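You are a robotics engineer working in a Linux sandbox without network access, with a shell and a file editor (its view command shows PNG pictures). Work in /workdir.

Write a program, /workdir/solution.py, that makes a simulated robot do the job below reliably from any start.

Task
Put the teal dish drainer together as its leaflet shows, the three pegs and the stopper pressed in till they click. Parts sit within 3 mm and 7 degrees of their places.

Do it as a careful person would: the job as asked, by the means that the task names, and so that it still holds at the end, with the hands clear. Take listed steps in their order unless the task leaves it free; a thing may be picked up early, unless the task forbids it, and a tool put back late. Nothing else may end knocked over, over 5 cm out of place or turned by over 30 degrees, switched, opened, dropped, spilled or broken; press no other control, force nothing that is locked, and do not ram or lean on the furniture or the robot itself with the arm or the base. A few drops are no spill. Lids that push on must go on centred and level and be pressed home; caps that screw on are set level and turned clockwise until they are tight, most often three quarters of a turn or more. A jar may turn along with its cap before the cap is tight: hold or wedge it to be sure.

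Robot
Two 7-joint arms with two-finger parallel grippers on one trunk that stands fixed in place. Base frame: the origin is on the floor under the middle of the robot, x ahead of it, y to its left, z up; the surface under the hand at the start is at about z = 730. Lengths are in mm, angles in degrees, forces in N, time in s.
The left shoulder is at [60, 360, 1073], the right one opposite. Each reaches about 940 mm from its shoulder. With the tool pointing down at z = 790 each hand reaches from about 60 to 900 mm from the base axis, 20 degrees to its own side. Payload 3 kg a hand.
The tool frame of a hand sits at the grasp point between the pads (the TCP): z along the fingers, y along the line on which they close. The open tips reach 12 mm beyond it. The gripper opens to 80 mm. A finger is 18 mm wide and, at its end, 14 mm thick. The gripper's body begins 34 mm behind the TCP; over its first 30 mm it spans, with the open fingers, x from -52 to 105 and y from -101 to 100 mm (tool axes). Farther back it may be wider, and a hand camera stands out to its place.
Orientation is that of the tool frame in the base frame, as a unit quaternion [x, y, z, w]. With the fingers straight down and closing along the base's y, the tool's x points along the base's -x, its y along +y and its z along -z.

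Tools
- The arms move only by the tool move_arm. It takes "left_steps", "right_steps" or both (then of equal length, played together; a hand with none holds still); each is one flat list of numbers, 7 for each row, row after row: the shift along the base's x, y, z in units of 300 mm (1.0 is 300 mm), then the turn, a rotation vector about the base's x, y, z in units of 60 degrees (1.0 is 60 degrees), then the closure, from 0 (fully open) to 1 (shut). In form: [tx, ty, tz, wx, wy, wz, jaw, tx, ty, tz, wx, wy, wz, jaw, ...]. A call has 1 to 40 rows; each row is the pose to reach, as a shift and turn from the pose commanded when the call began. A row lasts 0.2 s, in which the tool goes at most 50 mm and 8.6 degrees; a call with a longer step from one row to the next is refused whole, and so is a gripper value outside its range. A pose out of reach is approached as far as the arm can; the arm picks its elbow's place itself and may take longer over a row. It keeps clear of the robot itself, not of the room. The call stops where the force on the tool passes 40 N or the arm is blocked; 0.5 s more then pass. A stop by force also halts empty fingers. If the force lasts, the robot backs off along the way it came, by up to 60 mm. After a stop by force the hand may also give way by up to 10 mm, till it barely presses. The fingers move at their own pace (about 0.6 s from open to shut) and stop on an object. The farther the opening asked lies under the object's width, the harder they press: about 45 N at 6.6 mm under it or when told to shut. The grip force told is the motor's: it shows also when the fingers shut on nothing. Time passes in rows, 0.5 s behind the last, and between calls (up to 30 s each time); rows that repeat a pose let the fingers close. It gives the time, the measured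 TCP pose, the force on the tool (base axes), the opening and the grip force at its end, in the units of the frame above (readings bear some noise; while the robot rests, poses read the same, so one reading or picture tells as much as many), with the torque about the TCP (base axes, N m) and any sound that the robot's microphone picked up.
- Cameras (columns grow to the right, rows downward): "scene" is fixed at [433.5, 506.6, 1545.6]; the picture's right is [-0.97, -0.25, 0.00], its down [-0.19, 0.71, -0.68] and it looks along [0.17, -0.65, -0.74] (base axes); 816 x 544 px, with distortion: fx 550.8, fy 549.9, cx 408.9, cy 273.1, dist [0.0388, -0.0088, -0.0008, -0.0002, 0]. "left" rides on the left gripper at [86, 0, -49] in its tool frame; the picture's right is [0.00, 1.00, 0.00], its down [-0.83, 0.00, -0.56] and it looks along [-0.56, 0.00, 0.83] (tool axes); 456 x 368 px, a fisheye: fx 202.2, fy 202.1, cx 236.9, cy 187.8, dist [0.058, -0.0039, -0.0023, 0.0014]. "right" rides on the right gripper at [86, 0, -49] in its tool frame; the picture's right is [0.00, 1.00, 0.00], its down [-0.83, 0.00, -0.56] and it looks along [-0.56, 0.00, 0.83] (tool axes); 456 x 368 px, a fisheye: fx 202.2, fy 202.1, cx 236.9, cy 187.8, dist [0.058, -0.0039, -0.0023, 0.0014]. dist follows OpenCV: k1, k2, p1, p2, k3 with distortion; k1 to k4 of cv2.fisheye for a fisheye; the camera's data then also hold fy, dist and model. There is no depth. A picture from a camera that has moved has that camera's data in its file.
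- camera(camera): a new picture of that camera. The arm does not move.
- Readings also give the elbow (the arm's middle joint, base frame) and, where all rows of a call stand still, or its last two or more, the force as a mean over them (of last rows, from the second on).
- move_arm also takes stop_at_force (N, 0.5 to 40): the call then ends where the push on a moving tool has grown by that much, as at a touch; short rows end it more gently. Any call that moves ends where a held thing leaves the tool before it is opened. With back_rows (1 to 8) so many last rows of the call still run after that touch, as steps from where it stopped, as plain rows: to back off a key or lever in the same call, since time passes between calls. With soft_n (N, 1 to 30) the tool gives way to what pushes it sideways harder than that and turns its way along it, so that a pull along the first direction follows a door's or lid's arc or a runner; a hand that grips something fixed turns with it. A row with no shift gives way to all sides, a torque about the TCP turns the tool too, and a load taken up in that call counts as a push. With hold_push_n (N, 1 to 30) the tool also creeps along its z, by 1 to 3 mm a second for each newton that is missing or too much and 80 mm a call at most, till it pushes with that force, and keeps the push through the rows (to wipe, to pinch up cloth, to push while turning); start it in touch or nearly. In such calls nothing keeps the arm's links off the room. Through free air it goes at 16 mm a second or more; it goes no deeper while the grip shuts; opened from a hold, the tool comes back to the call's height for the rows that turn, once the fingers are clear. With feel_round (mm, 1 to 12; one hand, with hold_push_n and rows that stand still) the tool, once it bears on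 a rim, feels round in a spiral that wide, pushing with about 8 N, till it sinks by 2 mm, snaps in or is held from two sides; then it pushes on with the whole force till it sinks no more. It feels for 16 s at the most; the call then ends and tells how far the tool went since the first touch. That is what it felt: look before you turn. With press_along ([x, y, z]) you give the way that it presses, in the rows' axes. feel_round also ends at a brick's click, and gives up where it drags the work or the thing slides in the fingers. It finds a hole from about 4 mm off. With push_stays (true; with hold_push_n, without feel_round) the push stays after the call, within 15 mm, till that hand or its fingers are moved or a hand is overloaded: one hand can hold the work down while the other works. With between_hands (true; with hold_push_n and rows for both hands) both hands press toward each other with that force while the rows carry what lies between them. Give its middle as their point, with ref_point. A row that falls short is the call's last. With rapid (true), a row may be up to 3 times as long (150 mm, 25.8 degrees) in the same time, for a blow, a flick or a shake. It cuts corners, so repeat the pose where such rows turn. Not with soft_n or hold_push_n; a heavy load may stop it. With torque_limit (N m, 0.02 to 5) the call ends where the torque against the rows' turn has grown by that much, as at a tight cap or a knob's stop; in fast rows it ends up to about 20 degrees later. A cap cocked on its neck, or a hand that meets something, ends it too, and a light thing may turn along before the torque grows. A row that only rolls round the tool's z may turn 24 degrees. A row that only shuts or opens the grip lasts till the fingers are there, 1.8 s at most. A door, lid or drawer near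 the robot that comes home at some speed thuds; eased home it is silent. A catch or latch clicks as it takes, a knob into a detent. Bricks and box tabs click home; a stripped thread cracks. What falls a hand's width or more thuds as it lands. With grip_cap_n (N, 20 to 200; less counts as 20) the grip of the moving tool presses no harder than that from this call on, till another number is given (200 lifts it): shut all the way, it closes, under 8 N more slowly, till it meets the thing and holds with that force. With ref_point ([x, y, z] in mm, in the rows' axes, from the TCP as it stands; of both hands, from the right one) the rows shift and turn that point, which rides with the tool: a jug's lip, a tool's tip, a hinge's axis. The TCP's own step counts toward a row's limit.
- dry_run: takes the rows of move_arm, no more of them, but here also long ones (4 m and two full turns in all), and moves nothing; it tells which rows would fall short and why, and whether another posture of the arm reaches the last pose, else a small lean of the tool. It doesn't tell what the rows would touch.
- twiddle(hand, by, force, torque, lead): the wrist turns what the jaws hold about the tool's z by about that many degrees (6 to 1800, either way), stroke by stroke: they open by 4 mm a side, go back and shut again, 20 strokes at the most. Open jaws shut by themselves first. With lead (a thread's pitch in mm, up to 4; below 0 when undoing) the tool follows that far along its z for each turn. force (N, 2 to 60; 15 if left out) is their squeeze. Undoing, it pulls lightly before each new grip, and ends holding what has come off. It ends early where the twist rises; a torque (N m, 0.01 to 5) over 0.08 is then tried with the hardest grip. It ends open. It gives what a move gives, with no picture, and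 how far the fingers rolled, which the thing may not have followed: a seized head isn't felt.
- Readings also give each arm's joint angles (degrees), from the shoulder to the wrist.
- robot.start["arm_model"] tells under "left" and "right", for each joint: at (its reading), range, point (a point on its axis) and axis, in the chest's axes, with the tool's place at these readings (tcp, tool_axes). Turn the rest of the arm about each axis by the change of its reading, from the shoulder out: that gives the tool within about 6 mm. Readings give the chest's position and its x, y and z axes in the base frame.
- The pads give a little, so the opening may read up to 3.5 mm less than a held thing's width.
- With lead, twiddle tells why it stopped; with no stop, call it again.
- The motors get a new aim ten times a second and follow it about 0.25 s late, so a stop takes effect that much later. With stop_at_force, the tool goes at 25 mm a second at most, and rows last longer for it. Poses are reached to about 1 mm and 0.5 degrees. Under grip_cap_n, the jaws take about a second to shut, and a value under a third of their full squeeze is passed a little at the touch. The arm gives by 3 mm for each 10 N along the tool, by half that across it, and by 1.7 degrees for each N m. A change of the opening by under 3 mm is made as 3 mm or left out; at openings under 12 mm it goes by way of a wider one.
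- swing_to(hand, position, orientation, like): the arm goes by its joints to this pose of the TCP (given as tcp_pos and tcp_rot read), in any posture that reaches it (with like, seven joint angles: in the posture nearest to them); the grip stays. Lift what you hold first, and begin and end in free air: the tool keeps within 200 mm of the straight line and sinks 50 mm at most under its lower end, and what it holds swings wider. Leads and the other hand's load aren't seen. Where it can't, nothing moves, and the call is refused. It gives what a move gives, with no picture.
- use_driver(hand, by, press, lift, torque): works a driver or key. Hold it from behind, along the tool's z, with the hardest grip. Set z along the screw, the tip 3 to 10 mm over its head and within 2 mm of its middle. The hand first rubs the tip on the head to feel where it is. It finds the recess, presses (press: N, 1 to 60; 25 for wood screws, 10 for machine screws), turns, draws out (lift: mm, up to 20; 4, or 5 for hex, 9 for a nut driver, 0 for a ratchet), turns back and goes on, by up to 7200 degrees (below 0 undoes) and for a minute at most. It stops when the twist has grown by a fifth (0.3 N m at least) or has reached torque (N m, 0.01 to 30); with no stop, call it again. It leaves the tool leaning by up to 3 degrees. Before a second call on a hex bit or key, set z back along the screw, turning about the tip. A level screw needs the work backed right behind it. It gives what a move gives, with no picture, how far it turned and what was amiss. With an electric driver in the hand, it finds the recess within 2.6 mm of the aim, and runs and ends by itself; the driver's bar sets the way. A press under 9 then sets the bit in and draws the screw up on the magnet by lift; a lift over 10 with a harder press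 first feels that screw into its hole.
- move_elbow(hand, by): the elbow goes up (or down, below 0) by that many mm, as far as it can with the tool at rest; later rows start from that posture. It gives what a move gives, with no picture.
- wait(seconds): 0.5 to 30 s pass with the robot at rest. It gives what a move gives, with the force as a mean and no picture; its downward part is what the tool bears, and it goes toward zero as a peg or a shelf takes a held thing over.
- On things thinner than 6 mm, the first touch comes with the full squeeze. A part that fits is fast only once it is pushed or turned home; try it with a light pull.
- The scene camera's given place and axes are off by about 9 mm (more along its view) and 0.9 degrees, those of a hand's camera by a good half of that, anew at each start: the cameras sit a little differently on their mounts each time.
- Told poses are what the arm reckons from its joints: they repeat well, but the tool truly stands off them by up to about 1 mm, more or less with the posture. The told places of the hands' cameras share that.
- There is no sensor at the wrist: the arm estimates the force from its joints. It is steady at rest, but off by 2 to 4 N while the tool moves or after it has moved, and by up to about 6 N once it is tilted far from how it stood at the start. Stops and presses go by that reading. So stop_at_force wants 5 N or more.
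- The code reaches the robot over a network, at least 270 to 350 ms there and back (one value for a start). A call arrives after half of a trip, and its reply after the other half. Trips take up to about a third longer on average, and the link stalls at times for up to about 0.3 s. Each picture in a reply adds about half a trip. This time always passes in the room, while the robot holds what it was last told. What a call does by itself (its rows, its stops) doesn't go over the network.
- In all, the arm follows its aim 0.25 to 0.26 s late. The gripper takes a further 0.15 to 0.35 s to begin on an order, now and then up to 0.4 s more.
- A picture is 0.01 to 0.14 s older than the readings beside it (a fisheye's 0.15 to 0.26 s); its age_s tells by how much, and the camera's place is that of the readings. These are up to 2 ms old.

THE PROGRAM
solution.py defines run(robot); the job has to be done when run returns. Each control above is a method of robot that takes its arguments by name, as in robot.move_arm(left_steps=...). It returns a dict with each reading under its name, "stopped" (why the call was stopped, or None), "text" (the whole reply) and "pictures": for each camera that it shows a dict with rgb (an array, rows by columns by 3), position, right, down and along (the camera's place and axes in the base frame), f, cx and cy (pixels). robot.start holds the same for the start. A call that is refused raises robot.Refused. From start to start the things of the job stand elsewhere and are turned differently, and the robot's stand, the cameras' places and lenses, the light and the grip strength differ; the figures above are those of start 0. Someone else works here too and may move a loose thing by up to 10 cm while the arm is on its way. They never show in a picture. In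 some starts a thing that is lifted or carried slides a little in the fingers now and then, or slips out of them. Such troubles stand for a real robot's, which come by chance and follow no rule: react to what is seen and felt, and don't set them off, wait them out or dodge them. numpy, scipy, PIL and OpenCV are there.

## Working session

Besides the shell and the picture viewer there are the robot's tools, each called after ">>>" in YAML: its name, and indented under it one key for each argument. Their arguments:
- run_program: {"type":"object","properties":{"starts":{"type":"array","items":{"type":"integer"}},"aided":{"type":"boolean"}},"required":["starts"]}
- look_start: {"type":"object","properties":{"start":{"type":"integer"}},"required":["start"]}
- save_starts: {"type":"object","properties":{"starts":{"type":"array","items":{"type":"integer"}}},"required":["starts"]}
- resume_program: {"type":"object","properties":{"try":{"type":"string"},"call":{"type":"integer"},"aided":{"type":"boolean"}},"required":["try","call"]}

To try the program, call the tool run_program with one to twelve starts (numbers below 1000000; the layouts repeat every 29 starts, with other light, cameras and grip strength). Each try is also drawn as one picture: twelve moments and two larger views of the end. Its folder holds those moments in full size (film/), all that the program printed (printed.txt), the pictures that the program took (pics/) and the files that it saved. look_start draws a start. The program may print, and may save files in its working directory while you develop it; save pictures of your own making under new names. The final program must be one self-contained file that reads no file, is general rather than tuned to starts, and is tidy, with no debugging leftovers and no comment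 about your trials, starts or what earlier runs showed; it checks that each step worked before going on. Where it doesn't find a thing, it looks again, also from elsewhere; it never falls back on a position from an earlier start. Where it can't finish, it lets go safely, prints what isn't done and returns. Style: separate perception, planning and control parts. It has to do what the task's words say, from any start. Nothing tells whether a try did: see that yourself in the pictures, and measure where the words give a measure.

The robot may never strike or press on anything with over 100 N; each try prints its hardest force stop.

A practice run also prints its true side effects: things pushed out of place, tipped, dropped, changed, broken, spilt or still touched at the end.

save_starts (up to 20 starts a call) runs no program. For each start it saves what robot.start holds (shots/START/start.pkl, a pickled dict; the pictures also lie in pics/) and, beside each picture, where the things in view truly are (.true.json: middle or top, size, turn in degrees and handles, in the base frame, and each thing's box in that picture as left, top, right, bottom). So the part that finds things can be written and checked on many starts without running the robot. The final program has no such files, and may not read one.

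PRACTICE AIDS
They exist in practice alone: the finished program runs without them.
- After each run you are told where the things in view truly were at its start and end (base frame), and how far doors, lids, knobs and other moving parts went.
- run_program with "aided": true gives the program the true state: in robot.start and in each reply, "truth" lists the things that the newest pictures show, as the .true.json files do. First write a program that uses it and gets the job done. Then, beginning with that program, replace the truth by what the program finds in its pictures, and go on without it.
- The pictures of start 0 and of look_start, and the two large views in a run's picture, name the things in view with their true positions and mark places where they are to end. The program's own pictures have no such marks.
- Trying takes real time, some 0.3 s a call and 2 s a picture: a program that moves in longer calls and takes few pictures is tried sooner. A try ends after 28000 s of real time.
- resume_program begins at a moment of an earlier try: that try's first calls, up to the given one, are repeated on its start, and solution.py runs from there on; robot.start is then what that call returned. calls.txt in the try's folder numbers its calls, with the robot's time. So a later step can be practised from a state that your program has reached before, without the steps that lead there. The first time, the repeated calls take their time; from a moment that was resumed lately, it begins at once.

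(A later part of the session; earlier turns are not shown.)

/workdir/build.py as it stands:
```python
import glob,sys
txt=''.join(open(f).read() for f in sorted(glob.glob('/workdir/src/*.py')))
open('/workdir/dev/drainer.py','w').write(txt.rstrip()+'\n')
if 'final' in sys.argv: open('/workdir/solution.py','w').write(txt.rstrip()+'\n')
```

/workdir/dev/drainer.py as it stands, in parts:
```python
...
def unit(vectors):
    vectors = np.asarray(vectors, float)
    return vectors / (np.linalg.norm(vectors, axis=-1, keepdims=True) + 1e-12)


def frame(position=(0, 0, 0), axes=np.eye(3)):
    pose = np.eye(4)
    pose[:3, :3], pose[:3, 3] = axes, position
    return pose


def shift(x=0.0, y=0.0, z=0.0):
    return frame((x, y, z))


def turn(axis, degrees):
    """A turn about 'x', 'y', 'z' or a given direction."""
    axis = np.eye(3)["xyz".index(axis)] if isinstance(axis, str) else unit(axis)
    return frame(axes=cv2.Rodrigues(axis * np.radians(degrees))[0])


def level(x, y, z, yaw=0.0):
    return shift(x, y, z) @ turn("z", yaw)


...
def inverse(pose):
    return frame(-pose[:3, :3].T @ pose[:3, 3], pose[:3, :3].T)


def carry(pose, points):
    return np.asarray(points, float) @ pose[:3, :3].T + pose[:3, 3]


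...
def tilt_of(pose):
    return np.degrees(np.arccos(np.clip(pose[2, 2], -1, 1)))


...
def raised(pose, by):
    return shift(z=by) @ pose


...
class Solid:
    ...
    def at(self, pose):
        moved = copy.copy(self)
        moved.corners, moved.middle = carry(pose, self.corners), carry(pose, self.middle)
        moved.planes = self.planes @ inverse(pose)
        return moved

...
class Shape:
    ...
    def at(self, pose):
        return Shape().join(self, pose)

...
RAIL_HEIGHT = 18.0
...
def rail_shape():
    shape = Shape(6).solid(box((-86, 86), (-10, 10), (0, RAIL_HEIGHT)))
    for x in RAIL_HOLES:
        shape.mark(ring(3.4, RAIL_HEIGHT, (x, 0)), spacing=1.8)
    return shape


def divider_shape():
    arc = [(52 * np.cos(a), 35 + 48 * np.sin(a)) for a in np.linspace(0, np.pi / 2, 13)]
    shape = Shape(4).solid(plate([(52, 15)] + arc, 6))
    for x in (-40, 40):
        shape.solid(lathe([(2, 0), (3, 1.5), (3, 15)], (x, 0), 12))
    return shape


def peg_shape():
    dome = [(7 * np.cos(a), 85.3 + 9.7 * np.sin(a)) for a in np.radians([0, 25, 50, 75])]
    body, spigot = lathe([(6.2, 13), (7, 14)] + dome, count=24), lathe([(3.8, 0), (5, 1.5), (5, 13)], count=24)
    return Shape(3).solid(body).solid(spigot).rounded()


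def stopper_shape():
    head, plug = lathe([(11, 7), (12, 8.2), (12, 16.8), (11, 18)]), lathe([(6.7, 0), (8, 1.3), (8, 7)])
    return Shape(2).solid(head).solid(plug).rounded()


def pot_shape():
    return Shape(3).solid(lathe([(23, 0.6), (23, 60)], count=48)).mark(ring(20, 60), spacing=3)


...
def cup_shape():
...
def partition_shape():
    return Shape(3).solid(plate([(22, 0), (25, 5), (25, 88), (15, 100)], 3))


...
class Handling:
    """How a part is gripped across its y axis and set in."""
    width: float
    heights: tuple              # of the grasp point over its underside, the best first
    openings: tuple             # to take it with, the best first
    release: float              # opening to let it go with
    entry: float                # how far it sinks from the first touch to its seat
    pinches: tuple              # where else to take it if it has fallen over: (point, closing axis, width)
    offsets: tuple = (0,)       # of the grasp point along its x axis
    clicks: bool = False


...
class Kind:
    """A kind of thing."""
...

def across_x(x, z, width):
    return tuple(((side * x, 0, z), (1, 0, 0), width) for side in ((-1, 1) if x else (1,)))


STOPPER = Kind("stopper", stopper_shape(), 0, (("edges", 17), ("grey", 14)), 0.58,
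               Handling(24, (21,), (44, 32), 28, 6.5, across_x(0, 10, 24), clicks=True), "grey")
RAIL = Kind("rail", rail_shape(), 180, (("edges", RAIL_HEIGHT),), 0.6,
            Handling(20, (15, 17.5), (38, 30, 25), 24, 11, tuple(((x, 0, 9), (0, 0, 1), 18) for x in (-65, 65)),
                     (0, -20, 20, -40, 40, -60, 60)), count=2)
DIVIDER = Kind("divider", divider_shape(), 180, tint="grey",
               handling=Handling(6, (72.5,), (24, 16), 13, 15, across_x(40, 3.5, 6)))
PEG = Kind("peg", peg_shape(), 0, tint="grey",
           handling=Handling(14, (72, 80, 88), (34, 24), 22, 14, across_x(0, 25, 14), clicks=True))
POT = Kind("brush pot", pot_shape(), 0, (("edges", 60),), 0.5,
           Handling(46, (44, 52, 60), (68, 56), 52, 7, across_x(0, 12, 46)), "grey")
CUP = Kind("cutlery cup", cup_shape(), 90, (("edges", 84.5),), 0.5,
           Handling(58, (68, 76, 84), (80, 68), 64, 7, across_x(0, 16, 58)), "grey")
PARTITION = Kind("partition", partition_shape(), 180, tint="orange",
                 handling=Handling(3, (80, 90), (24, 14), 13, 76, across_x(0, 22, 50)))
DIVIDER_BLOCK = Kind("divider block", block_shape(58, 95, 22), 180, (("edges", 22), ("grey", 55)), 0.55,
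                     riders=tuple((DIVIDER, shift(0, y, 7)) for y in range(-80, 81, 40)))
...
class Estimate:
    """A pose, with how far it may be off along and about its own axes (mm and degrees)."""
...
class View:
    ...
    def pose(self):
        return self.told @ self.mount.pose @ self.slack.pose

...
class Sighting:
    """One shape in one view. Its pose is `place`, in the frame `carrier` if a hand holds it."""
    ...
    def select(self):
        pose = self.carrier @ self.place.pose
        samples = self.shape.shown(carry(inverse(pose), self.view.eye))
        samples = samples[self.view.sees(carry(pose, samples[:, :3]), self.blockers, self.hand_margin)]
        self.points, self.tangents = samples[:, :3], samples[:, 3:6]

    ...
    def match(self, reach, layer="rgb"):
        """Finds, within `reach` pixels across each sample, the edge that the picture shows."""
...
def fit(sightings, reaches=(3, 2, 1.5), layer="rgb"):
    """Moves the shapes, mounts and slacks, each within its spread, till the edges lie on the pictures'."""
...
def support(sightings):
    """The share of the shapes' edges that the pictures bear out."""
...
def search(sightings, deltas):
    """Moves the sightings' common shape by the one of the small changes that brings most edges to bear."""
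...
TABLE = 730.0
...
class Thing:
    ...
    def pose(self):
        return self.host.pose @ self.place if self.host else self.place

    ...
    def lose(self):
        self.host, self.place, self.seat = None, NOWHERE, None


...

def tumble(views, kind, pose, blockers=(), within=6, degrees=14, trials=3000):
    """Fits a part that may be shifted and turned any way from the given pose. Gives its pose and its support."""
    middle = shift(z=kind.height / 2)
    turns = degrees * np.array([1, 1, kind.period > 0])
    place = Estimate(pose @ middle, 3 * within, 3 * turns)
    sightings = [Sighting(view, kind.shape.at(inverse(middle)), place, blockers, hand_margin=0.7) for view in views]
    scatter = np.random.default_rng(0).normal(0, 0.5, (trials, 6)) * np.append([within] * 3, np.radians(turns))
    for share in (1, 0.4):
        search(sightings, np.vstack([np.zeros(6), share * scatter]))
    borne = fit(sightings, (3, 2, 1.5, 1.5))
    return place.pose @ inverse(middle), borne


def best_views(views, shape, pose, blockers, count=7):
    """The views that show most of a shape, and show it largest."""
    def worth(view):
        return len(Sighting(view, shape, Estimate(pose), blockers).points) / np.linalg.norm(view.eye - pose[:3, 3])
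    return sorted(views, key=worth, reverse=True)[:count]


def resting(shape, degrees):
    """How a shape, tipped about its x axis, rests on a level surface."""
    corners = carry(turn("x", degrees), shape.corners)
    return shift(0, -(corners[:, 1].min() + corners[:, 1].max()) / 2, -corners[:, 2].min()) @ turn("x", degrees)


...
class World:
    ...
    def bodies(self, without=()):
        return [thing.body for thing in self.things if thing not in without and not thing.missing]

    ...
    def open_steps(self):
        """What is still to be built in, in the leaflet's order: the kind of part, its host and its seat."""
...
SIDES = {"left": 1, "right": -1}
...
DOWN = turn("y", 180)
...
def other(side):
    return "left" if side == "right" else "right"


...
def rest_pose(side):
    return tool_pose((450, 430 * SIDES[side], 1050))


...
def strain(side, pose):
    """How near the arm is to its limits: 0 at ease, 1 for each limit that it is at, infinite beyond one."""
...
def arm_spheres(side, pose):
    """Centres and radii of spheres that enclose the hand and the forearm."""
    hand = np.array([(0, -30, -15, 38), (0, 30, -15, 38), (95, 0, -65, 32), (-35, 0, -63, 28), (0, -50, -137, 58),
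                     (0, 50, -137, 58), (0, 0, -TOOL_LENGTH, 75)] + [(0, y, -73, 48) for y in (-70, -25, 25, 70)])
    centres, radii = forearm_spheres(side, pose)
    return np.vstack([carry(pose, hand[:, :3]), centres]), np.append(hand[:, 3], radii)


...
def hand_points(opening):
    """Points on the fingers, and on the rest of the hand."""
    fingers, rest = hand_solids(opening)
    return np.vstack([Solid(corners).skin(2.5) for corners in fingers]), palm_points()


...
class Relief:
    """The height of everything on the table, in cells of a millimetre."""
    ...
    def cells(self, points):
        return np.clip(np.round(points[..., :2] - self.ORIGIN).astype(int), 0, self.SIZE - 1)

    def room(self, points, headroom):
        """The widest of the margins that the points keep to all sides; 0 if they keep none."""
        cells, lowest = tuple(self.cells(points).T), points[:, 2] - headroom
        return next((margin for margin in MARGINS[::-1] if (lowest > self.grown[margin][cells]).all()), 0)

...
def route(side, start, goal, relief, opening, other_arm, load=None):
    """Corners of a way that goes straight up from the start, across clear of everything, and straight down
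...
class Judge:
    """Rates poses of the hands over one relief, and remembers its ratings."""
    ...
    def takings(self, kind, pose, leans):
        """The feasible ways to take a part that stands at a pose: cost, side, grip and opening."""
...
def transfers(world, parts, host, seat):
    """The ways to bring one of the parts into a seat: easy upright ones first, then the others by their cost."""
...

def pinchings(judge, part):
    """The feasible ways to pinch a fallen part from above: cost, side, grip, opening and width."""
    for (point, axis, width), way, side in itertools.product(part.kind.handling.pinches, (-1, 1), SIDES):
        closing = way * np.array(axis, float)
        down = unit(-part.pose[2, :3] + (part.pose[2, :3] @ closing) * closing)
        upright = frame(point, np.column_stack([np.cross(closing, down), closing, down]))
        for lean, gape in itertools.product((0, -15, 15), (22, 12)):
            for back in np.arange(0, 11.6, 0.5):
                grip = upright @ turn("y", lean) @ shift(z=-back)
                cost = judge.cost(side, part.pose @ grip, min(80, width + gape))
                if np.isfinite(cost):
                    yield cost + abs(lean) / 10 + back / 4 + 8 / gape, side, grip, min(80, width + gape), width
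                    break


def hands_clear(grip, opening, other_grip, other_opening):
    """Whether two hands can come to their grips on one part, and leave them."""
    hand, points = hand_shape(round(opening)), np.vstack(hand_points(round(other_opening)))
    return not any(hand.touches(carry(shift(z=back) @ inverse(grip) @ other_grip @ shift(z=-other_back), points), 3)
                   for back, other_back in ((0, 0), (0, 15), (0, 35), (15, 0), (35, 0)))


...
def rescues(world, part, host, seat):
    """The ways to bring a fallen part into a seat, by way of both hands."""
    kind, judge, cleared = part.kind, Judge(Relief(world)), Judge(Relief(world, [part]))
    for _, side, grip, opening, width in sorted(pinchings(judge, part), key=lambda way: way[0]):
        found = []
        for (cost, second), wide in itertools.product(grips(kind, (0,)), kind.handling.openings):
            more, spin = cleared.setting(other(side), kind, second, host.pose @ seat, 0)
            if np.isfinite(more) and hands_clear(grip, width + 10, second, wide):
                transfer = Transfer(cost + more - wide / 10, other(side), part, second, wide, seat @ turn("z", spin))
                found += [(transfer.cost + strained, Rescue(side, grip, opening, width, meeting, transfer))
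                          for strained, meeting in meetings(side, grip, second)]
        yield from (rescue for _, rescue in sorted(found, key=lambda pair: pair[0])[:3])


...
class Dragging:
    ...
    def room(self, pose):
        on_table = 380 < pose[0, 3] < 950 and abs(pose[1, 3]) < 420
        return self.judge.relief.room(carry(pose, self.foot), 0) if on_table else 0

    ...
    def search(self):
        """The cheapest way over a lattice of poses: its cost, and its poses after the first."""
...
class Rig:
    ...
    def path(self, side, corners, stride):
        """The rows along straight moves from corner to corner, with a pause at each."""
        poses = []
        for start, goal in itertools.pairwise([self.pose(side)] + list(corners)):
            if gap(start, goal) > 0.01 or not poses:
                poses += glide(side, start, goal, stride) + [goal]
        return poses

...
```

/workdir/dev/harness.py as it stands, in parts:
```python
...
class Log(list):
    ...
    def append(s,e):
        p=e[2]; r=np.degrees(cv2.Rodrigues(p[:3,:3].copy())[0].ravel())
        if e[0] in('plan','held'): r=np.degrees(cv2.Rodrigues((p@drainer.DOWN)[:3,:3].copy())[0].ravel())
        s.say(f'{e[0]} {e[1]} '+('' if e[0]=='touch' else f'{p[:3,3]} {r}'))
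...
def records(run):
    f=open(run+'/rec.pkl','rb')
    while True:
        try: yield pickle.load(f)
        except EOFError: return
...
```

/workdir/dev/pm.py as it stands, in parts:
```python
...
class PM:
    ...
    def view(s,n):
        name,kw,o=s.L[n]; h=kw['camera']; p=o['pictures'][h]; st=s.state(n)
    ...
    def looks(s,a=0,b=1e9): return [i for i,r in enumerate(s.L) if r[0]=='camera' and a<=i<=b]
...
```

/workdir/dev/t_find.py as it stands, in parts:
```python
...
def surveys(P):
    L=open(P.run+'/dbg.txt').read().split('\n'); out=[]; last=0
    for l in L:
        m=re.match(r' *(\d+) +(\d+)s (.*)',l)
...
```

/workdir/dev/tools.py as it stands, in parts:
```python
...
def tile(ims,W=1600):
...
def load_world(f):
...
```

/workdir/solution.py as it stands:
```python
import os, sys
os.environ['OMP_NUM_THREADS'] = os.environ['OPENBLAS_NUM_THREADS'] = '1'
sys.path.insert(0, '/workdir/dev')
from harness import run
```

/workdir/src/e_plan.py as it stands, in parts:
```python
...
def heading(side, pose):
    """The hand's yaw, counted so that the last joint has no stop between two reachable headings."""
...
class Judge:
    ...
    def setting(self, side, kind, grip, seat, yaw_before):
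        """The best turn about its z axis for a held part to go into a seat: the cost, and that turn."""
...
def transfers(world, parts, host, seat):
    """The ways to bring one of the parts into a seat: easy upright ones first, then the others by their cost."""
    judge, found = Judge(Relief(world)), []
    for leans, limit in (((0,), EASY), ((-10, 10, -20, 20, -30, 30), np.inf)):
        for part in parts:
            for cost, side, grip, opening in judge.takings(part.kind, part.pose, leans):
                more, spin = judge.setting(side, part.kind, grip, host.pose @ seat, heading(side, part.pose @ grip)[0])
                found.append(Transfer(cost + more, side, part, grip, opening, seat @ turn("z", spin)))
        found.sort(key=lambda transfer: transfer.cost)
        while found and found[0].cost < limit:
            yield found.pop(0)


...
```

View /workdir/v/pm.png

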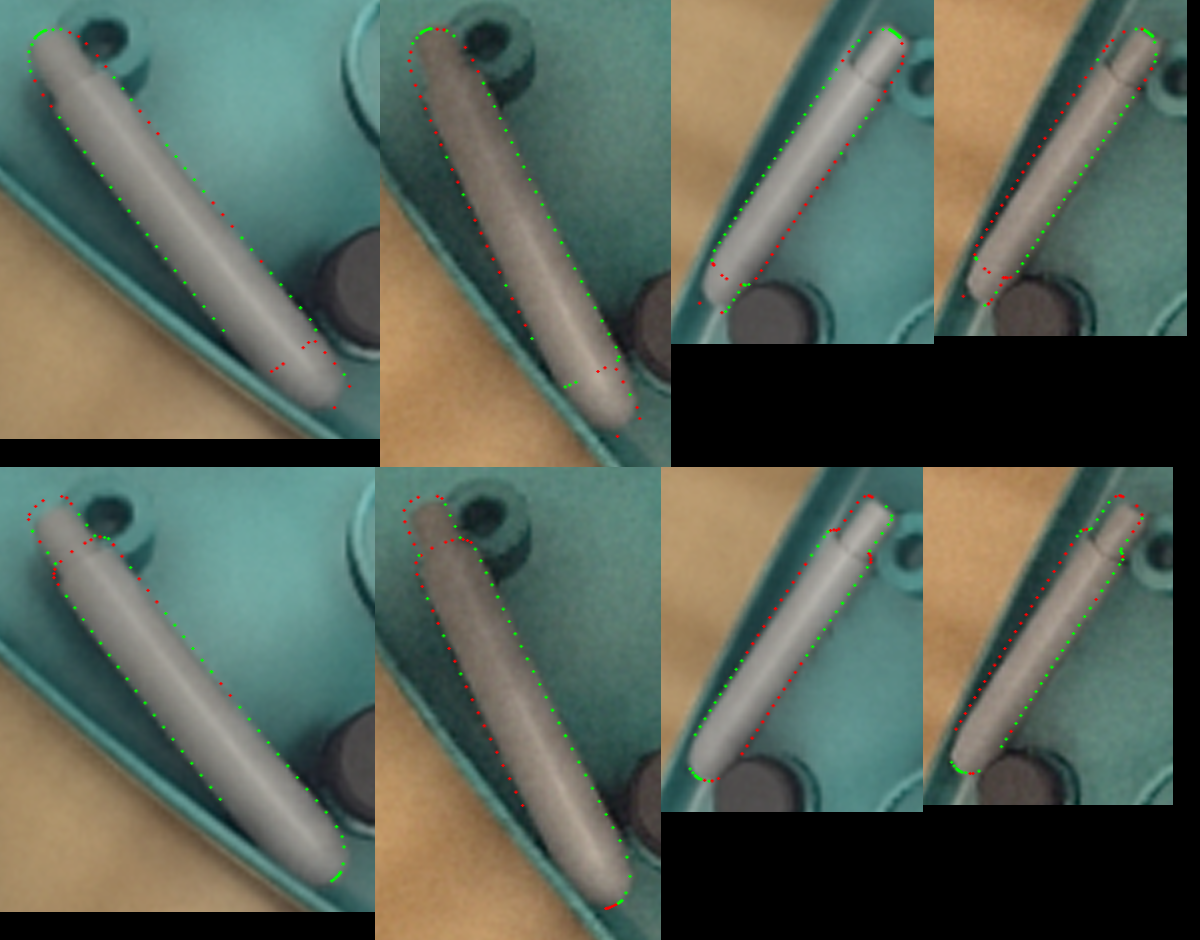

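```bash
cd /workdir; export OMP_NUM_THREADS=1; cat > /tmp/s4.py <<'E'
from t_find import *
def sup(S,layer,sig):
    sh=[]
    for s in S:
        if len(s.points):
            s.match(2.5,layer); sh.append(np.sqrt(s.weights)*np.exp(-(s.offsets/sig)**2))
    return np.concatenate(sh).mean()
def ends(kind):
    sh=copy.copy(kind.shape); z=sh.samples[:,2]; sh.samples=sh.samples[np.abs(z-kind.height/2)>0.3*kind.height]; return sh
for arg in sys.argv[1:]:
    run,b0=arg.split(':'); P=PM(run); S=surveys(P); a,b=[s for s in S if s[1]==int(b0)][0]
    V=[P.view(n) for n in P.looks(a+1,b)][-18:]
    W=load_world(f'worlds/f{run[:3]}_{run[-3:]}_{b}.pkl'); t=[t for t in W.things if t.stray][0]; O=W.bodies([t])
    m=shift(z=t.kind.height/2)
    B=best_views(V,*t.body,O,7); o=arg+' '+t.kind.name
    for f in (0,180):
        p,b=tumble(B,t.kind,t.pose@m@turn('x',f)@inverse(m),O,3,5,300); S=[Sighting(v,t.kind.shape,Estimate(p),O) for v in B]
        E=[Sighting(v,ends(t.kind),Estimate(p),O) for v in B]
        o+=f' | {tilt_of(p):.0f} rgb {b:.2f} tint {sup(S,t.kind.tint,1):.2f} ends {sup(E,"rgb",1):.2f} {sup(E,t.kind.tint,1):.2f}'
    print(o)
E
./py /tmp/s4.py 023_start132:{437,475} 023_start138:{330,371} 023_start121:150 023_start134:461 023_start120:530
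```

```text
023_start132:437 peg | 80 rgb 0.56 tint 0.53 ends 0.53 0.47 | 100 rgb 0.58 tint 0.53 ends 0.58 0.48
023_start132:475 peg | 99 rgb 0.57 tint 0.68 ends 0.62 0.63 | 80 rgb 0.50 tint 0.58 ends 0.46 0.45
023_start138:330 peg | 91 rgb 0.73 tint 0.51 ends 0.77 0.53 | 89 rgb 0.63 tint 0.46 ends 0.61 0.48
023_start138:371 peg | 91 rgb 0.66 tint 0.47 ends 0.70 0.50 | 88 rgb 0.60 tint 0.33 ends 0.56 0.39
023_start121:150 stopper | 60 rgb 0.72 tint 0.31 ends 0.80 0.23 | 116 rgb 0.48 tint 0.30 ends 0.42 0.25
023_start134:461 brush pot | 88 rgb 0.76 tint 0.44 ends 0.77 0.40 | 91 rgb 0.66 tint 0.43 ends 0.65 0.40
023_start120:530 partition | 79 rgb 0.79 tint 0.54 ends 0.78 0.54 | 101 rgb 0.69 tint 0.45 ends 0.60 0.35
```

```bash
cd /workdir; export OMP_NUM_THREADS=1; python3 - <<'E'
s=open('src/d_world.py').read()
old=s[s.index("def tumble("):s.index("def best_views(")]
new='''def tumble(views, kind, pose, blockers=(), within=6, degrees=14, trials=3000):
    """Fits a part that may be shifted and turned any way from the given pose. Gives its pose and its support,
    in which its top and bottom count double, as only they tell which way up it is."""
    middle = shift(z=kind.height / 2)
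    shape, turns = kind.shape.at(inverse(middle)), degrees * np.array([1, 1, kind.period > 0])
    place = Estimate(pose @ middle, 3 * within, 3 * turns)
    sightings = [Sighting(view, shape, place, blockers, hand_margin=0.7) for view in views]
    scatter = np.random.default_rng(0).normal(0, 0.5, (trials, 6)) * np.append([within] * 3, np.radians(turns))
    for share in (1, 0.4):
        search(sightings, np.vstack([np.zeros(6), share * scatter]))
    borne = fit(sightings, (3, 2, 1.5, 1.5))
    shape.samples = shape.samples[np.abs(shape.samples[:, 2]) > 0.3 * kind.height]
    for sighting in sightings:
        sighting.select()
    return place.pose @ inverse(middle), (borne + support(sightings)) / 2


'''
s=s.replace(old,new)
open('src/d_world.py','w').write(s)

s=open('src/b_models.py').read()
old=s[s.index("def across_x("):s.index("DIVIDER_BLOCK = ")]
new='''STOPPER = Kind("stopper", stopper_shape(), 0, (("edges", 17), ("grey", 14)), 0.58,
               Handling(24, (21,), (44, 32), 28, 6.5, ((0, 11, "x", 24),), clicks=True), "grey")
RAIL = Kind("rail", rail_shape(), 180, (("edges", RAIL_HEIGHT),), 0.6,
            Handling(20, (15, 17.5), (38, 30, 25), 24, 11, ((42, 9, "z", 18), (66, 9, "z", 18), (0, 9, "z", 18)),
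                     (0, -20, 20, -40, 40, -60, 60)), count=2)
DIVIDER = Kind("divider", divider_shape(), 180, tint="grey",
               handling=Handling(6, (72.5,), (24, 16), 13, 15, ((40, 4, "x", 6), (40, 27, "y", 6), (0, 27, "y", 6))))
PEG = Kind("peg", peg_shape(), 0, tint="grey",
           handling=Handling(14, (72, 80, 88), (34, 24), 22, 14, ((0, 42, "x", 14), (0, 25, "x", 14)), clicks=True))
POT = Kind("brush pot", pot_shape(), 0, (("edges", 60),), 0.5,
           Handling(46, (44, 52, 60), (68, 56), 52, 7, ((0, 14, "x", 46),)), "grey")
CUP = Kind("cutlery cup", cup_shape(), 90, (("edges", 84.5),), 0.5,
           Handling(58, (68, 76, 84), (80, 68), 64, 7, ((0, 30, "x", 58), (0, 14, "x", 58))), "grey")
PARTITION = Kind("partition", partition_shape(), 180, tint="orange",
                 handling=Handling(3, (80, 90), (24, 14), 13, 76, ((0, 40, "x", 50), (0, 18, "x", 50), (0, 18, "y", 3))))
'''
s=s.replace(old,new)
s=s.replace("# where else to take it if it has fallen over: (point, closing axis, width)","# where else to take it if it has fallen over: x, z, closing axis and width")
open('src/b_models.py','w').write(s)

s=open('src/e_plan.py').read()
old=s[s.index("def pinchings("):s.index("def hands_clear(")]
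new='''def pinch_frames(part):
    """The tool's poses, in a fallen part's frame, that close across it more or less level: cost, pose, width."""
    kind, up = part.kind, part.pose[2, :3]
    spins = np.arange(0, 360 if kind.period else 180, kind.period or 15)
    for (x, z, axis, width), spin, way in itertools.product(kind.handling.pinches, spins, (-1, 1)):
        turned = turn("z", spin)
        closing = way * turned[:3, "xyz".index(axis)]
        if abs(up @ closing) < 0.55:
            down = unit((up @ closing) * closing - up)
            upright = frame(carry(turned, (x, 0, z)), np.column_stack([np.cross(closing, down), closing, down]))
            for lean in (0, -15, 15, -30, 30, -45, 45):
                yield 6 * abs(up @ closing) + abs(lean) / 15, upright @ turn("y", lean), width


def pinchings(judge, cleared, part):
    """The feasible ways to pinch a fallen part: cost, side, grip, opening and width. `cleared` judges
    without the part, as there must also be room for the fingers to close."""
    for (cost, deepest, width), side in itertools.product(pinch_frames(part), SIDES):
        if np.isinf(strain(side, part.pose @ deepest)):
            continue
        shut = hand_points(width)[0]
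        for gape in (22, 12, 6):
            opening = min(80, width + gape)
            for back in np.arange(0, 11.6, 0.5):
                grip = deepest @ shift(z=-back)
                tool = part.pose @ grip
                if cleared.relief.room(carry(tool, shut), 1.0) and np.isfinite(more := judge.cost(side, tool, opening)):
                    yield cost + more + back / 4 + 10 / gape, side, grip, opening, width
                    break


'''
s=s.replace(old,new)
s=s.replace("sorted(pinchings(judge, part), key","sorted(pinchings(judge, cleared, part), key")
open('src/e_plan.py','w').write(s)
E
python3 build.py; cat > dev/t_resc.py <<'E'
"""rescue plans for saved worlds with a stray part"""
from tools import *
import drainer
def plan(W,t,verbose=False):
    k,host,seat=[s for s in W.open_steps() if s[0] is t.kind][0]
    def way(side,a,b,op,load=None):
        pts=carry(inverse(load),k.shape.skin) if load is not None else None
        return route(side,a,b,Relief(W,[t] if load is not None else ()),op,arm_spheres(other(side),rest_pose(other(side))),pts)
    for tr in itertools.islice(transfers(W,[t],host,seat),10):
        a,b=t.pose@tr.grip,host.pose@tr.goal@tr.grip
        if way(tr.side,rest_pose(tr.side),a,tr.opening) and way(tr.side,a,b,k.handling.width,tr.grip): return 'direct',tr
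    n=0
    for p in itertools.islice(rescues(W,t,host,seat),25):
        n+=1
        if way(p.side,rest_pose(p.side),t.pose@p.grip,p.opening): return 'rescue',p
    J,C=Judge(Relief(W)),Judge(Relief(W,[t]))
    return ('noroute' if n else 'nomeet' if any(pinchings(J,C,t)) else 'nopinch'),None
if __name__=='__main__':
    for f in sys.argv[1:]:
        W=load_world(f); t=[t for t in W.things if t.stray]
        if not t: print(f,'no stray'); continue
        t=t[0]; t0=time.time(); how,p=plan(W,t)
        print(f[-11:-4],t.kind.name,round(tilt_of(t.pose)),how,*((p.side,p.grip[:3,3].round(),p.opening,'tilt',round(tilt_of(t.pose@p.grip@DOWN))) if p else ()),f'{time.time()-t0:.0f}s',flush=True)
E
./py dev/t_find.py 023_start117:208 & ./py dev/t_resc.py worlds/f023_*.pkl; wait;  ./py dev/t_resc.py worlds/f023_117_208.pkl
```

```text
117_138 rail 1 nopinch 1s
120_226 divider 90 rescue left [-40.  10.   4.] 28 tilt 0 1s
120_530 partition 79 rescue right [ 0. 11. 20.] 72 tilt 9 1s
121_103 stopper 61 direct left [ 0.  0. 23.] 44 tilt 41 0s
121_150 stopper 60 direct left [ 0.  0. 24.] 44 tilt 30 0s
121_239 stopper 61 direct left [ 0.  0. 23.] 44 tilt 41 0s
125_143 stopper 1 nomeet 16s
125_379 divider 99 rescue left [-40.  10.   5.] 28 tilt 15 1s
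132_437 peg 80 rescue left [  3. -10.  44.] 36 tilt 5 4s
132_475 peg 99 rescue left [ 4.  8. 24.] 36 tilt 0 4s
134_242 divider 92 rescue left [ 40. -10.   6.] 28 tilt 15 1s
134_461 brush pot 88 rescue right [ 0.  0. 14.] 68 tilt 1 4s
138_330 peg 91 nopinch 2s
138_371 peg 91 nopinch 1sTraceback (most recent call last):
  File "/workdir/dev/t_resc.py", line 20, in <module>
    W=load_world(f); t=[t for t in W.things if t.stray]
  File "/workdir/dev/tools.py", line 64, in load_world
    L,c=pickle.load(open(f,'rb')); W=World(); W.clutter=c
                    ~~~~^^^^^^^^
FileNotFoundError: [Errno 2] No such file or directory: 'worlds/f023_117_208.pkl'
```

```bash
cd /workdir; export OMP_NUM_THREADS=1; grep -n -E "PRINT|NOTE|plan|base \[" runs/023_start117/dbg.txt | cut -c1-210 | head -24; cat > /tmp/s5.py <<'E'
from tools import *
def draw(W,t,R=110,sc=2):
    r=Relief(W); c=r.cells(carry(t.pose,(0,0,t.kind.height/2))); h=r.grown[1][c[0]-R:c[0]+R,c[1]-R:c[1]+R]-TABLE
    im=cv2.applyColorMap((np.sqrt(h.clip(0,120)/120)*255).astype(np.uint8),cv2.COLORMAP_TURBO)
    return cv2.resize(im[::-1,::-1],None,fx=sc,fy=sc,interpolation=cv2.INTER_NEAREST)
if __name__=='__main__':
    ims=[]
    for f in sys.argv[1:]:
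        W=load_world(f); ims.append(draw(W,[t for t in W.things if t.stray][0]))
    cv2.imwrite('v/pm.png',tile(ims,1320))
E
./py /tmp/s5.py worlds/f023_117_138.pkl worlds/f023_138_330.pkl
```

```text
2:  42    92s base [0.41, 0.2, 0.88] [557.9  31.9 730. ] [  0.   -0.  -86.9]
21:  43    92s plan ('stopper', 'right', (3.0)) [ 0.  0. 21.] [0. 0. 0.]
32:  79   207s NOTE thumb 2.2 True  [0. 0. 0.] [0. 0. 0.]
33:  83   215s plan ('rail', 'left', (4.5)) [ 0.  0. 15.] [  0.  -0. 180.]
35:  94   242s NOTE DROPPED rail at [627.2  87.  875.7]
36:  94   242s PRINT Looking again, as it was dropped for a test.
37: 138   341s base [0.36, 0.17, 0.76] [557.7  32.  730. ] [  0.    0.  -86.9]
55: 138   341s NOTE find rail [0.51, 0.49, 0.39, 0.54, 0.67, 0.72] [750.5 372.  731.3] [  0.8   0.1 -88.4]
56: 139   341s plan ('rail', 'left', (9.8)) [60.   0.  16.4] [ 0. 10.  0.]
65: 162   428s plan ('rail', 'left', (8.3)) [-60.    0.   16.4] [  15.7   -0.  -179.3]
67: 165   437s PRINT Looking again, as the rail is not where it was.
68: 208   535s base [0.21, 0.15, 0.7] [557.6  31.8 730. ] [  0.    0.  -86.9]
86: 208   535s NOTE find rail [0.73, 0.57, 0.44, 0.49, 0.47, 0.42] [671.6  71.9 739.5] [64.5 73.9 76.3]
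87: 208   535s PRINT Looking again, as no hand can get at the rail.
88: 248   649s base [0.21, 0.15, 0.73] [557.6  31.8 730. ] [ -0.    0.  -86.9]
106: 248   649s NOTE find rail [0.75, 0.33, 0.7, 0.58, 0.59, 0.49] [670.8  71.8 740. ] [66.3 76.2 74.5]
107: 248   649s PRINT Looking again, as no hand can get at the rail.
108: 289   765s base [0.22, 0.15, 0.75] [557.3  31.8 730. ] [  0.    0.  -86.9]
126: 289   765s NOTE find rail [0.69, 0.51, 0.53, 0.64, 0.29, 0.59] [670.9  71.8 740.2] [64.6 74.2 75.8]
127: 289   765s PRINT Looking again, as no hand can get at the rail.
128: 330   884s base [0.16, 0.2, 0.72] [557.6  31.9 730. ] [  0.   0. -87.]
146: 330   884s NOTE find rail [0.79, 0.56, 0.48, 0.52, 0.46, 0.35] [671.7  71.8 739.9] [63.6 72.7 77.1]
147: 330   884s PRINT Looking again, as no hand can get at the rail.
148: 370  1000s base [0.21, 0.15, 0.75] [557.5  31.8 730. ] [ -0.   0. -87.]
```

View /workdir/v/pm.png

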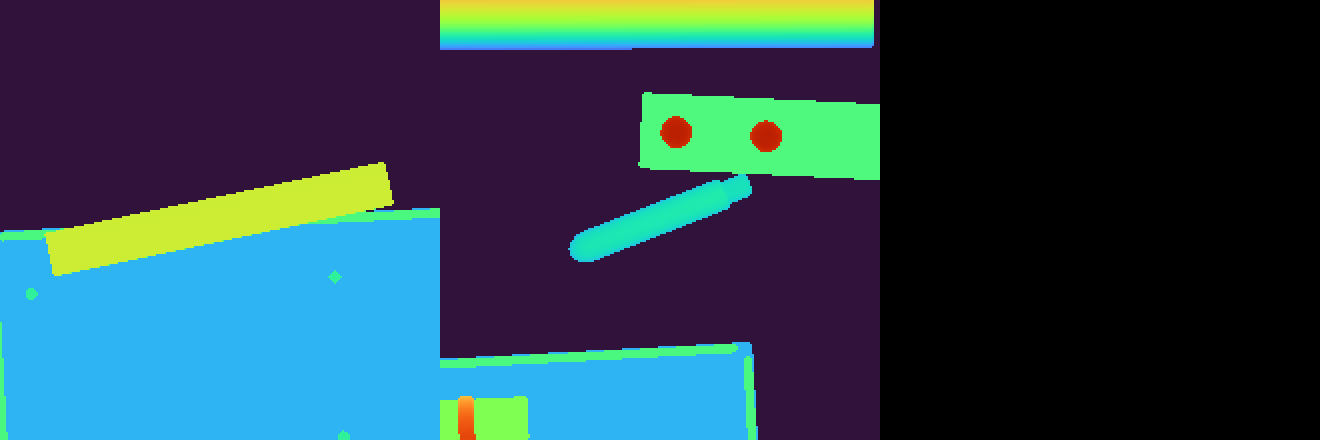

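```bash
cd /workdir; export OMP_NUM_THREADS=1; cat > /tmp/s6.py <<'E'
from t_resc import *
W=load_world('worlds/f023_117_138.pkl'); t=[t for t in W.things if t.stray][0]
print(t.pose, W.clutter.max(), [(x.kind.name,x.missing) for x in W.things if x.host is None])
k,host,seat=[s for s in W.open_steps() if s[0] is t.kind][0]
J=Judge(Relief(W)); print(len(list(J.takings(k,t.pose,(0,)))))
for tr in itertools.islice(transfers(W,[t],host,seat),5): print(tr.cost,tr.side,tr.grip[:3,3])
E
./py /tmp/s6.py
cat > dev/t_fall.py <<'E'
"""random fallen poses: how often is there a plan?  t_fall.py seed count [kinds]"""
from t_resc import *
import collections
def advance(W,kind,n,rng):
    """builds in everything before the n-th part of this kind; gives that part and its seat"""
    for k,host,seat in W.open_steps():
        free=[p for p in W.all(k) if p.seat is None]; p=free[rng.integers(len(free))]
        if k is kind and (n:=n-1)<0: return p,host.pose@seat
        p.host,p.place,p.seat=host,seat,seat
def fall(W,p,seat,rng):
    k=p.kind; start=p.pose[:3,3].copy(); p.lose(); R=Relief(W)
    for _ in range(500):
        tip={'stopper':[90,90,180,0,60],'rail':[0,90],'brush pot':[90,90,0],'cutlery cup':[90,90,0]}.get(k.name,[90]); tip=rng.choice(tip)
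        at=start+(seat[:3,3]-start)*rng.choice([0,1,rng.random(),rng.random()])+rng.normal(0,45,3)
        pose=level(at[0],at[1],0,rng.uniform(0,360))@resting(k.shape.at(turn('z',90*rng.integers(4)*(k is CUP))),tip)
        pts=carry(pose,k.shape.skin); h=R.grown[1][tuple(R.cells(pts).T)]; z=(h-pts[:,2]).max(); pose=raised(pose,z); pts=carry(pose,k.shape.skin)
        sup=pts[pts[:,2]-h<1.5]; c=pts.mean(0)
        if z>TABLE+30 or len(sup)<1: continue
        if z>TABLE+8 and (len(sup)<4 or cv2.pointPolygonTest(cv2.convexHull(sup[:,:2].astype(np.float32)),tuple(c[:2]),True)<3): continue
        if TABLE+1<z<=TABLE+8 and np.ptp(h)>5 and h.min()<TABLE+1: continue
        p.place=pose; return True
def case(seed,kind):
    rng=np.random.default_rng(seed); W=load_world(f'worlds/{rng.integers(29)}.pkl')
    p,seat=advance(W,kind,rng.integers(len(W.all(kind))),rng); fall(W,p,seat,rng); return W,p
ALL=[STOPPER,RAIL,DIVIDER,PEG,POT,CUP,PARTITION]
if __name__=='__main__':
    for kind in [k for k in ALL if len(sys.argv)<4 or k.name[:3] in sys.argv[3:]]:
        C=collections.Counter(); bad=[]; t0=time.time()
        for seed in range(int(sys.argv[1]),int(sys.argv[1])+int(sys.argv[2])):
            W,p=case(seed,kind); how,_=plan(W,p); C[how]+=1
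            if how.startswith('no'): bad.append(f'{seed}:{how[2]}{tilt_of(p.pose):.0f}')
        print(kind.name,dict(C),*bad,f'{time.time()-t0:.0f}s',flush=True)
E
(timeout 560 ./py dev/t_fall.py 0 24 sto div bru par > /tmp/a.txt 2>&1 & timeout 560 ./py dev/t_fall.py 0 24 rai peg cut > /tmp/b.txt 2>&1; wait); cat /tmp/a.txt /tmp/b.txt
```

```text
[[ -0.21  -0.98   0.01 659.82]
 [  0.98  -0.21   0.    69.8 ]
 [  0.     0.02   1.   750.34]
 [  0.     0.     0.     1.  ]] 270.0 [('base', False), ('cutlery cup', False), ('brush pot', False), ('divider block', False), ('slotted block', False), ('rail', False), ('rail', False), ('peg block', False), ('leaflet', False)]
28
stopper {'direct': 9, 'rescue': 5, 'nopinch': 6, 'nomeet': 4} 6:p0 7:p90 9:p90 10:m60 11:p90 16:m180 17:m60 18:p90 19:m180 20:p90 189s
divider {'rescue': 17, 'nopinch': 5, 'nomeet': 2} 1:p90 7:p90 8:p90 9:p90 13:m90 15:p90 20:m90 23s
brush pot {'rescue': 20, 'direct': 3, 'nopinch': 1} 15:p0 89s
partition {'rescue': 12, 'nopinch': 6, 'nomeet': 6} 1:p90 3:m90 5:m90 7:p90 11:p90 12:m90 13:m90 17:p90 19:p90 21:m90 22:m90 23:p90 26s
rail {'rescue': 11, 'direct': 11, 'nopinch': 2} 4:p0 11:p0 32s
peg {'nopinch': 12, 'rescue': 10, 'nomeet': 2} 0:p90 2:p90 3:p90 4:m90 6:p90 8:p90 9:p90 12:m90 14:p90 17:p90 18:p90 19:p90 20:p90 21:p90 79s
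cutlery cup {'rescue': 11, 'nomeet': 2, 'nopinch': 1, 'direct': 10} 1:m90 4:p90 22:m90 29s
```

```bash
cd /workdir; export OMP_NUM_THREADS=1; python3 - <<'E'
s=open('src/e_plan.py').read()
s=s.replace('''    judge, found = Judge(Relief(world)), []
    for leans, limit''','''    judge, found = Judge(Relief(world)), []
    cleared = Judge(Relief(world, parts)) if parts[0].stray else judge
    for leans, limit''')
s=s.replace("more, spin = judge.setting(side, part.kind, grip, host.pose @ seat, heading(side, part.pose @ grip)[0])","more, spin = cleared.setting(side, part.kind, grip, host.pose @ seat, heading(side, part.pose @ grip)[0])")
open('src/e_plan.py','w').write(s)
E
python3 build.py; cat > dev/v_fall.py <<'E'
from t_fall import *
def draw(W,t,R=110):
    r=Relief(W); c=r.cells(carry(t.pose,(0,0,t.kind.height/2))); h=r.grown[1][c[0]-R:c[0]+R,c[1]-R:c[1]+R]-TABLE
    im=cv2.applyColorMap((np.sqrt(h.clip(0,120)/120)*255).astype(np.uint8),cv2.COLORMAP_TURBO)
    q=r.cells(carry(t.pose,t.kind.shape.corners))-c+R; cv2.polylines(im,[cv2.convexHull(q[:,::-1].astype(np.int32))],True,(255,255,255),1)
    return im[::-1,::-1].copy()
ims=[]
for a in sys.argv[1:]:
    k,*S=a.split(':'); kind=[x for x in ALL if x.name[:3]==k][0]
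    for s in S:
        W,p=case(int(s),kind); im=draw(W,p); cv2.putText(im,f'{k}{s} {p.pose[0,3]:.0f},{p.pose[1,3]:.0f}',(2,14),0,.45,(255,255,255),1); ims.append(cv2.copyMakeBorder(im,1,1,1,1,0))
cv2.imwrite('v/pm.png',tile(ims,1332))
E
./py dev/v_fall.py sto:6:7:9:11:18:20 peg:0:2:3:6:8:9:14:17:18:19:20:21 div:1:7:8:9:15 bru:15 par:1:7:11:17:19 cut:4
```

```text
(no output)
```

View /workdir/v/pm.png

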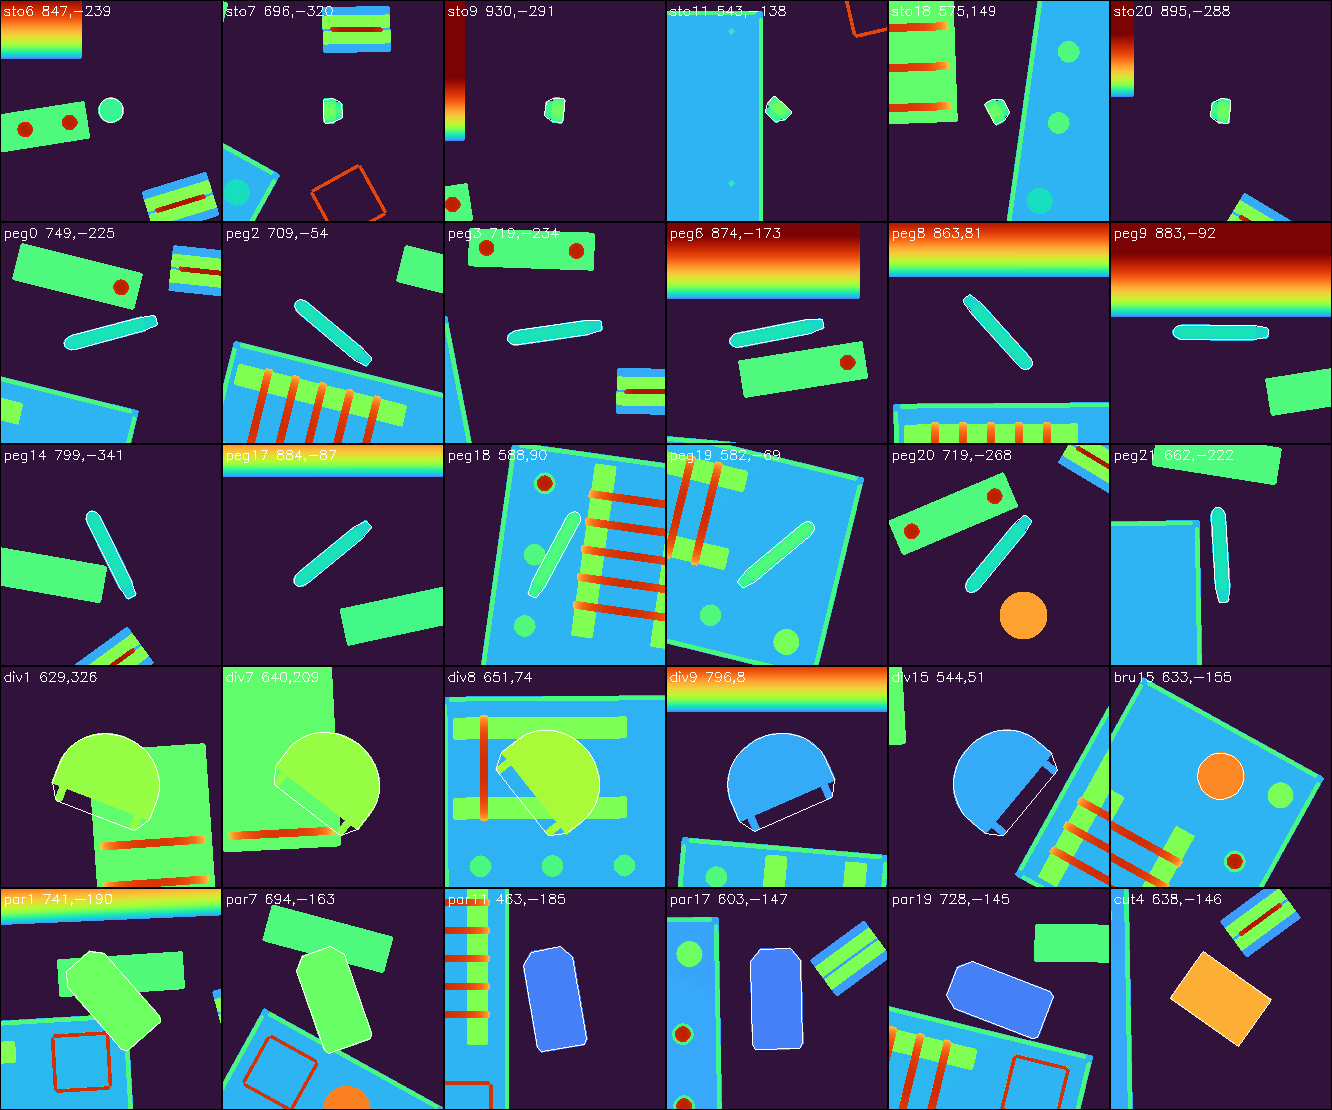

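```bash
cd /workdir; export OMP_NUM_THREADS=1; cat > dev/slips.py <<'E'
from tools import *
import harness,glob,os
for run in sorted(r for a in sys.argv[1:] for r in glob.glob(f'/workdir/runs/{a}*')):
    if not os.path.exists(run+'/rec.pkl'): continue
    held={}; 
    try:
      for i,(name,kw,o) in enumerate(harness.records(run)):
        if isinstance(o,str) or 'left_grip_width' not in o: continue
        for h in SIDES:
            w,f=o[h+'_grip_width'],o[h+'_finger_force']; key=h+'_steps'
            if key in kw and kw[key][6]==1 and w>1.5 and f>20: held.setdefault(h,(i,o['time_s'],np.array(o[h+'_tcp_pos']),w)); last=np.array(o[h+'_tcp_pos'])
            if h in held and key in kw and (kw[key][6]==1 and w<1.5 or 'left the tool' in str(o['stopped'])):
                a=held.pop(h); print(run[-12:],i,f'w {a[3]:.0f} after {o["time_s"]-a[1]:.0f}s from',a[2].round(),'to',np.round(o[h+'_tcp_pos']),str(o['stopped'])[:50],o.get('heard'))
            if key in kw and kw[key][6]<1: held.pop(h,None)
    except Exception as e: print(run,e)
E
./py dev/slips.py 017 018 019 020 021 022 023
```

```text
017_start117 58 w 22 after 14s from [ 600. -184.  750.] to [490. -85. 770.] stopped in row 2 (right hand): the held thing left None
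022_start128 55 w 22 after 12s from [ 867. -298.  753.] to [511. 112. 778.] stopped in row 14 (right hand): the held thing lef None
022_start148 262 w 5 after 2s from [774. 236. 810.] to [774. 236. 835.] stopped in row 5 (left hand): the held thing left  None
022_start151 49 w 21 after 4s from [ 880. -376.  754.] to [ 865. -371.  840.] stopped in row 4 (right hand): the held thing left None
023_start125 99 w 22 after 10s from [ 425. -232.  750.] to [503. -58. 776.] stopped in row 22 (right hand): the held thing lef None
023_start134 420 w 45 after 4s from [ 619. -328.  774.] to [ 618. -328.  889.] stopped in row 5 (right hand): the held thing left None
```

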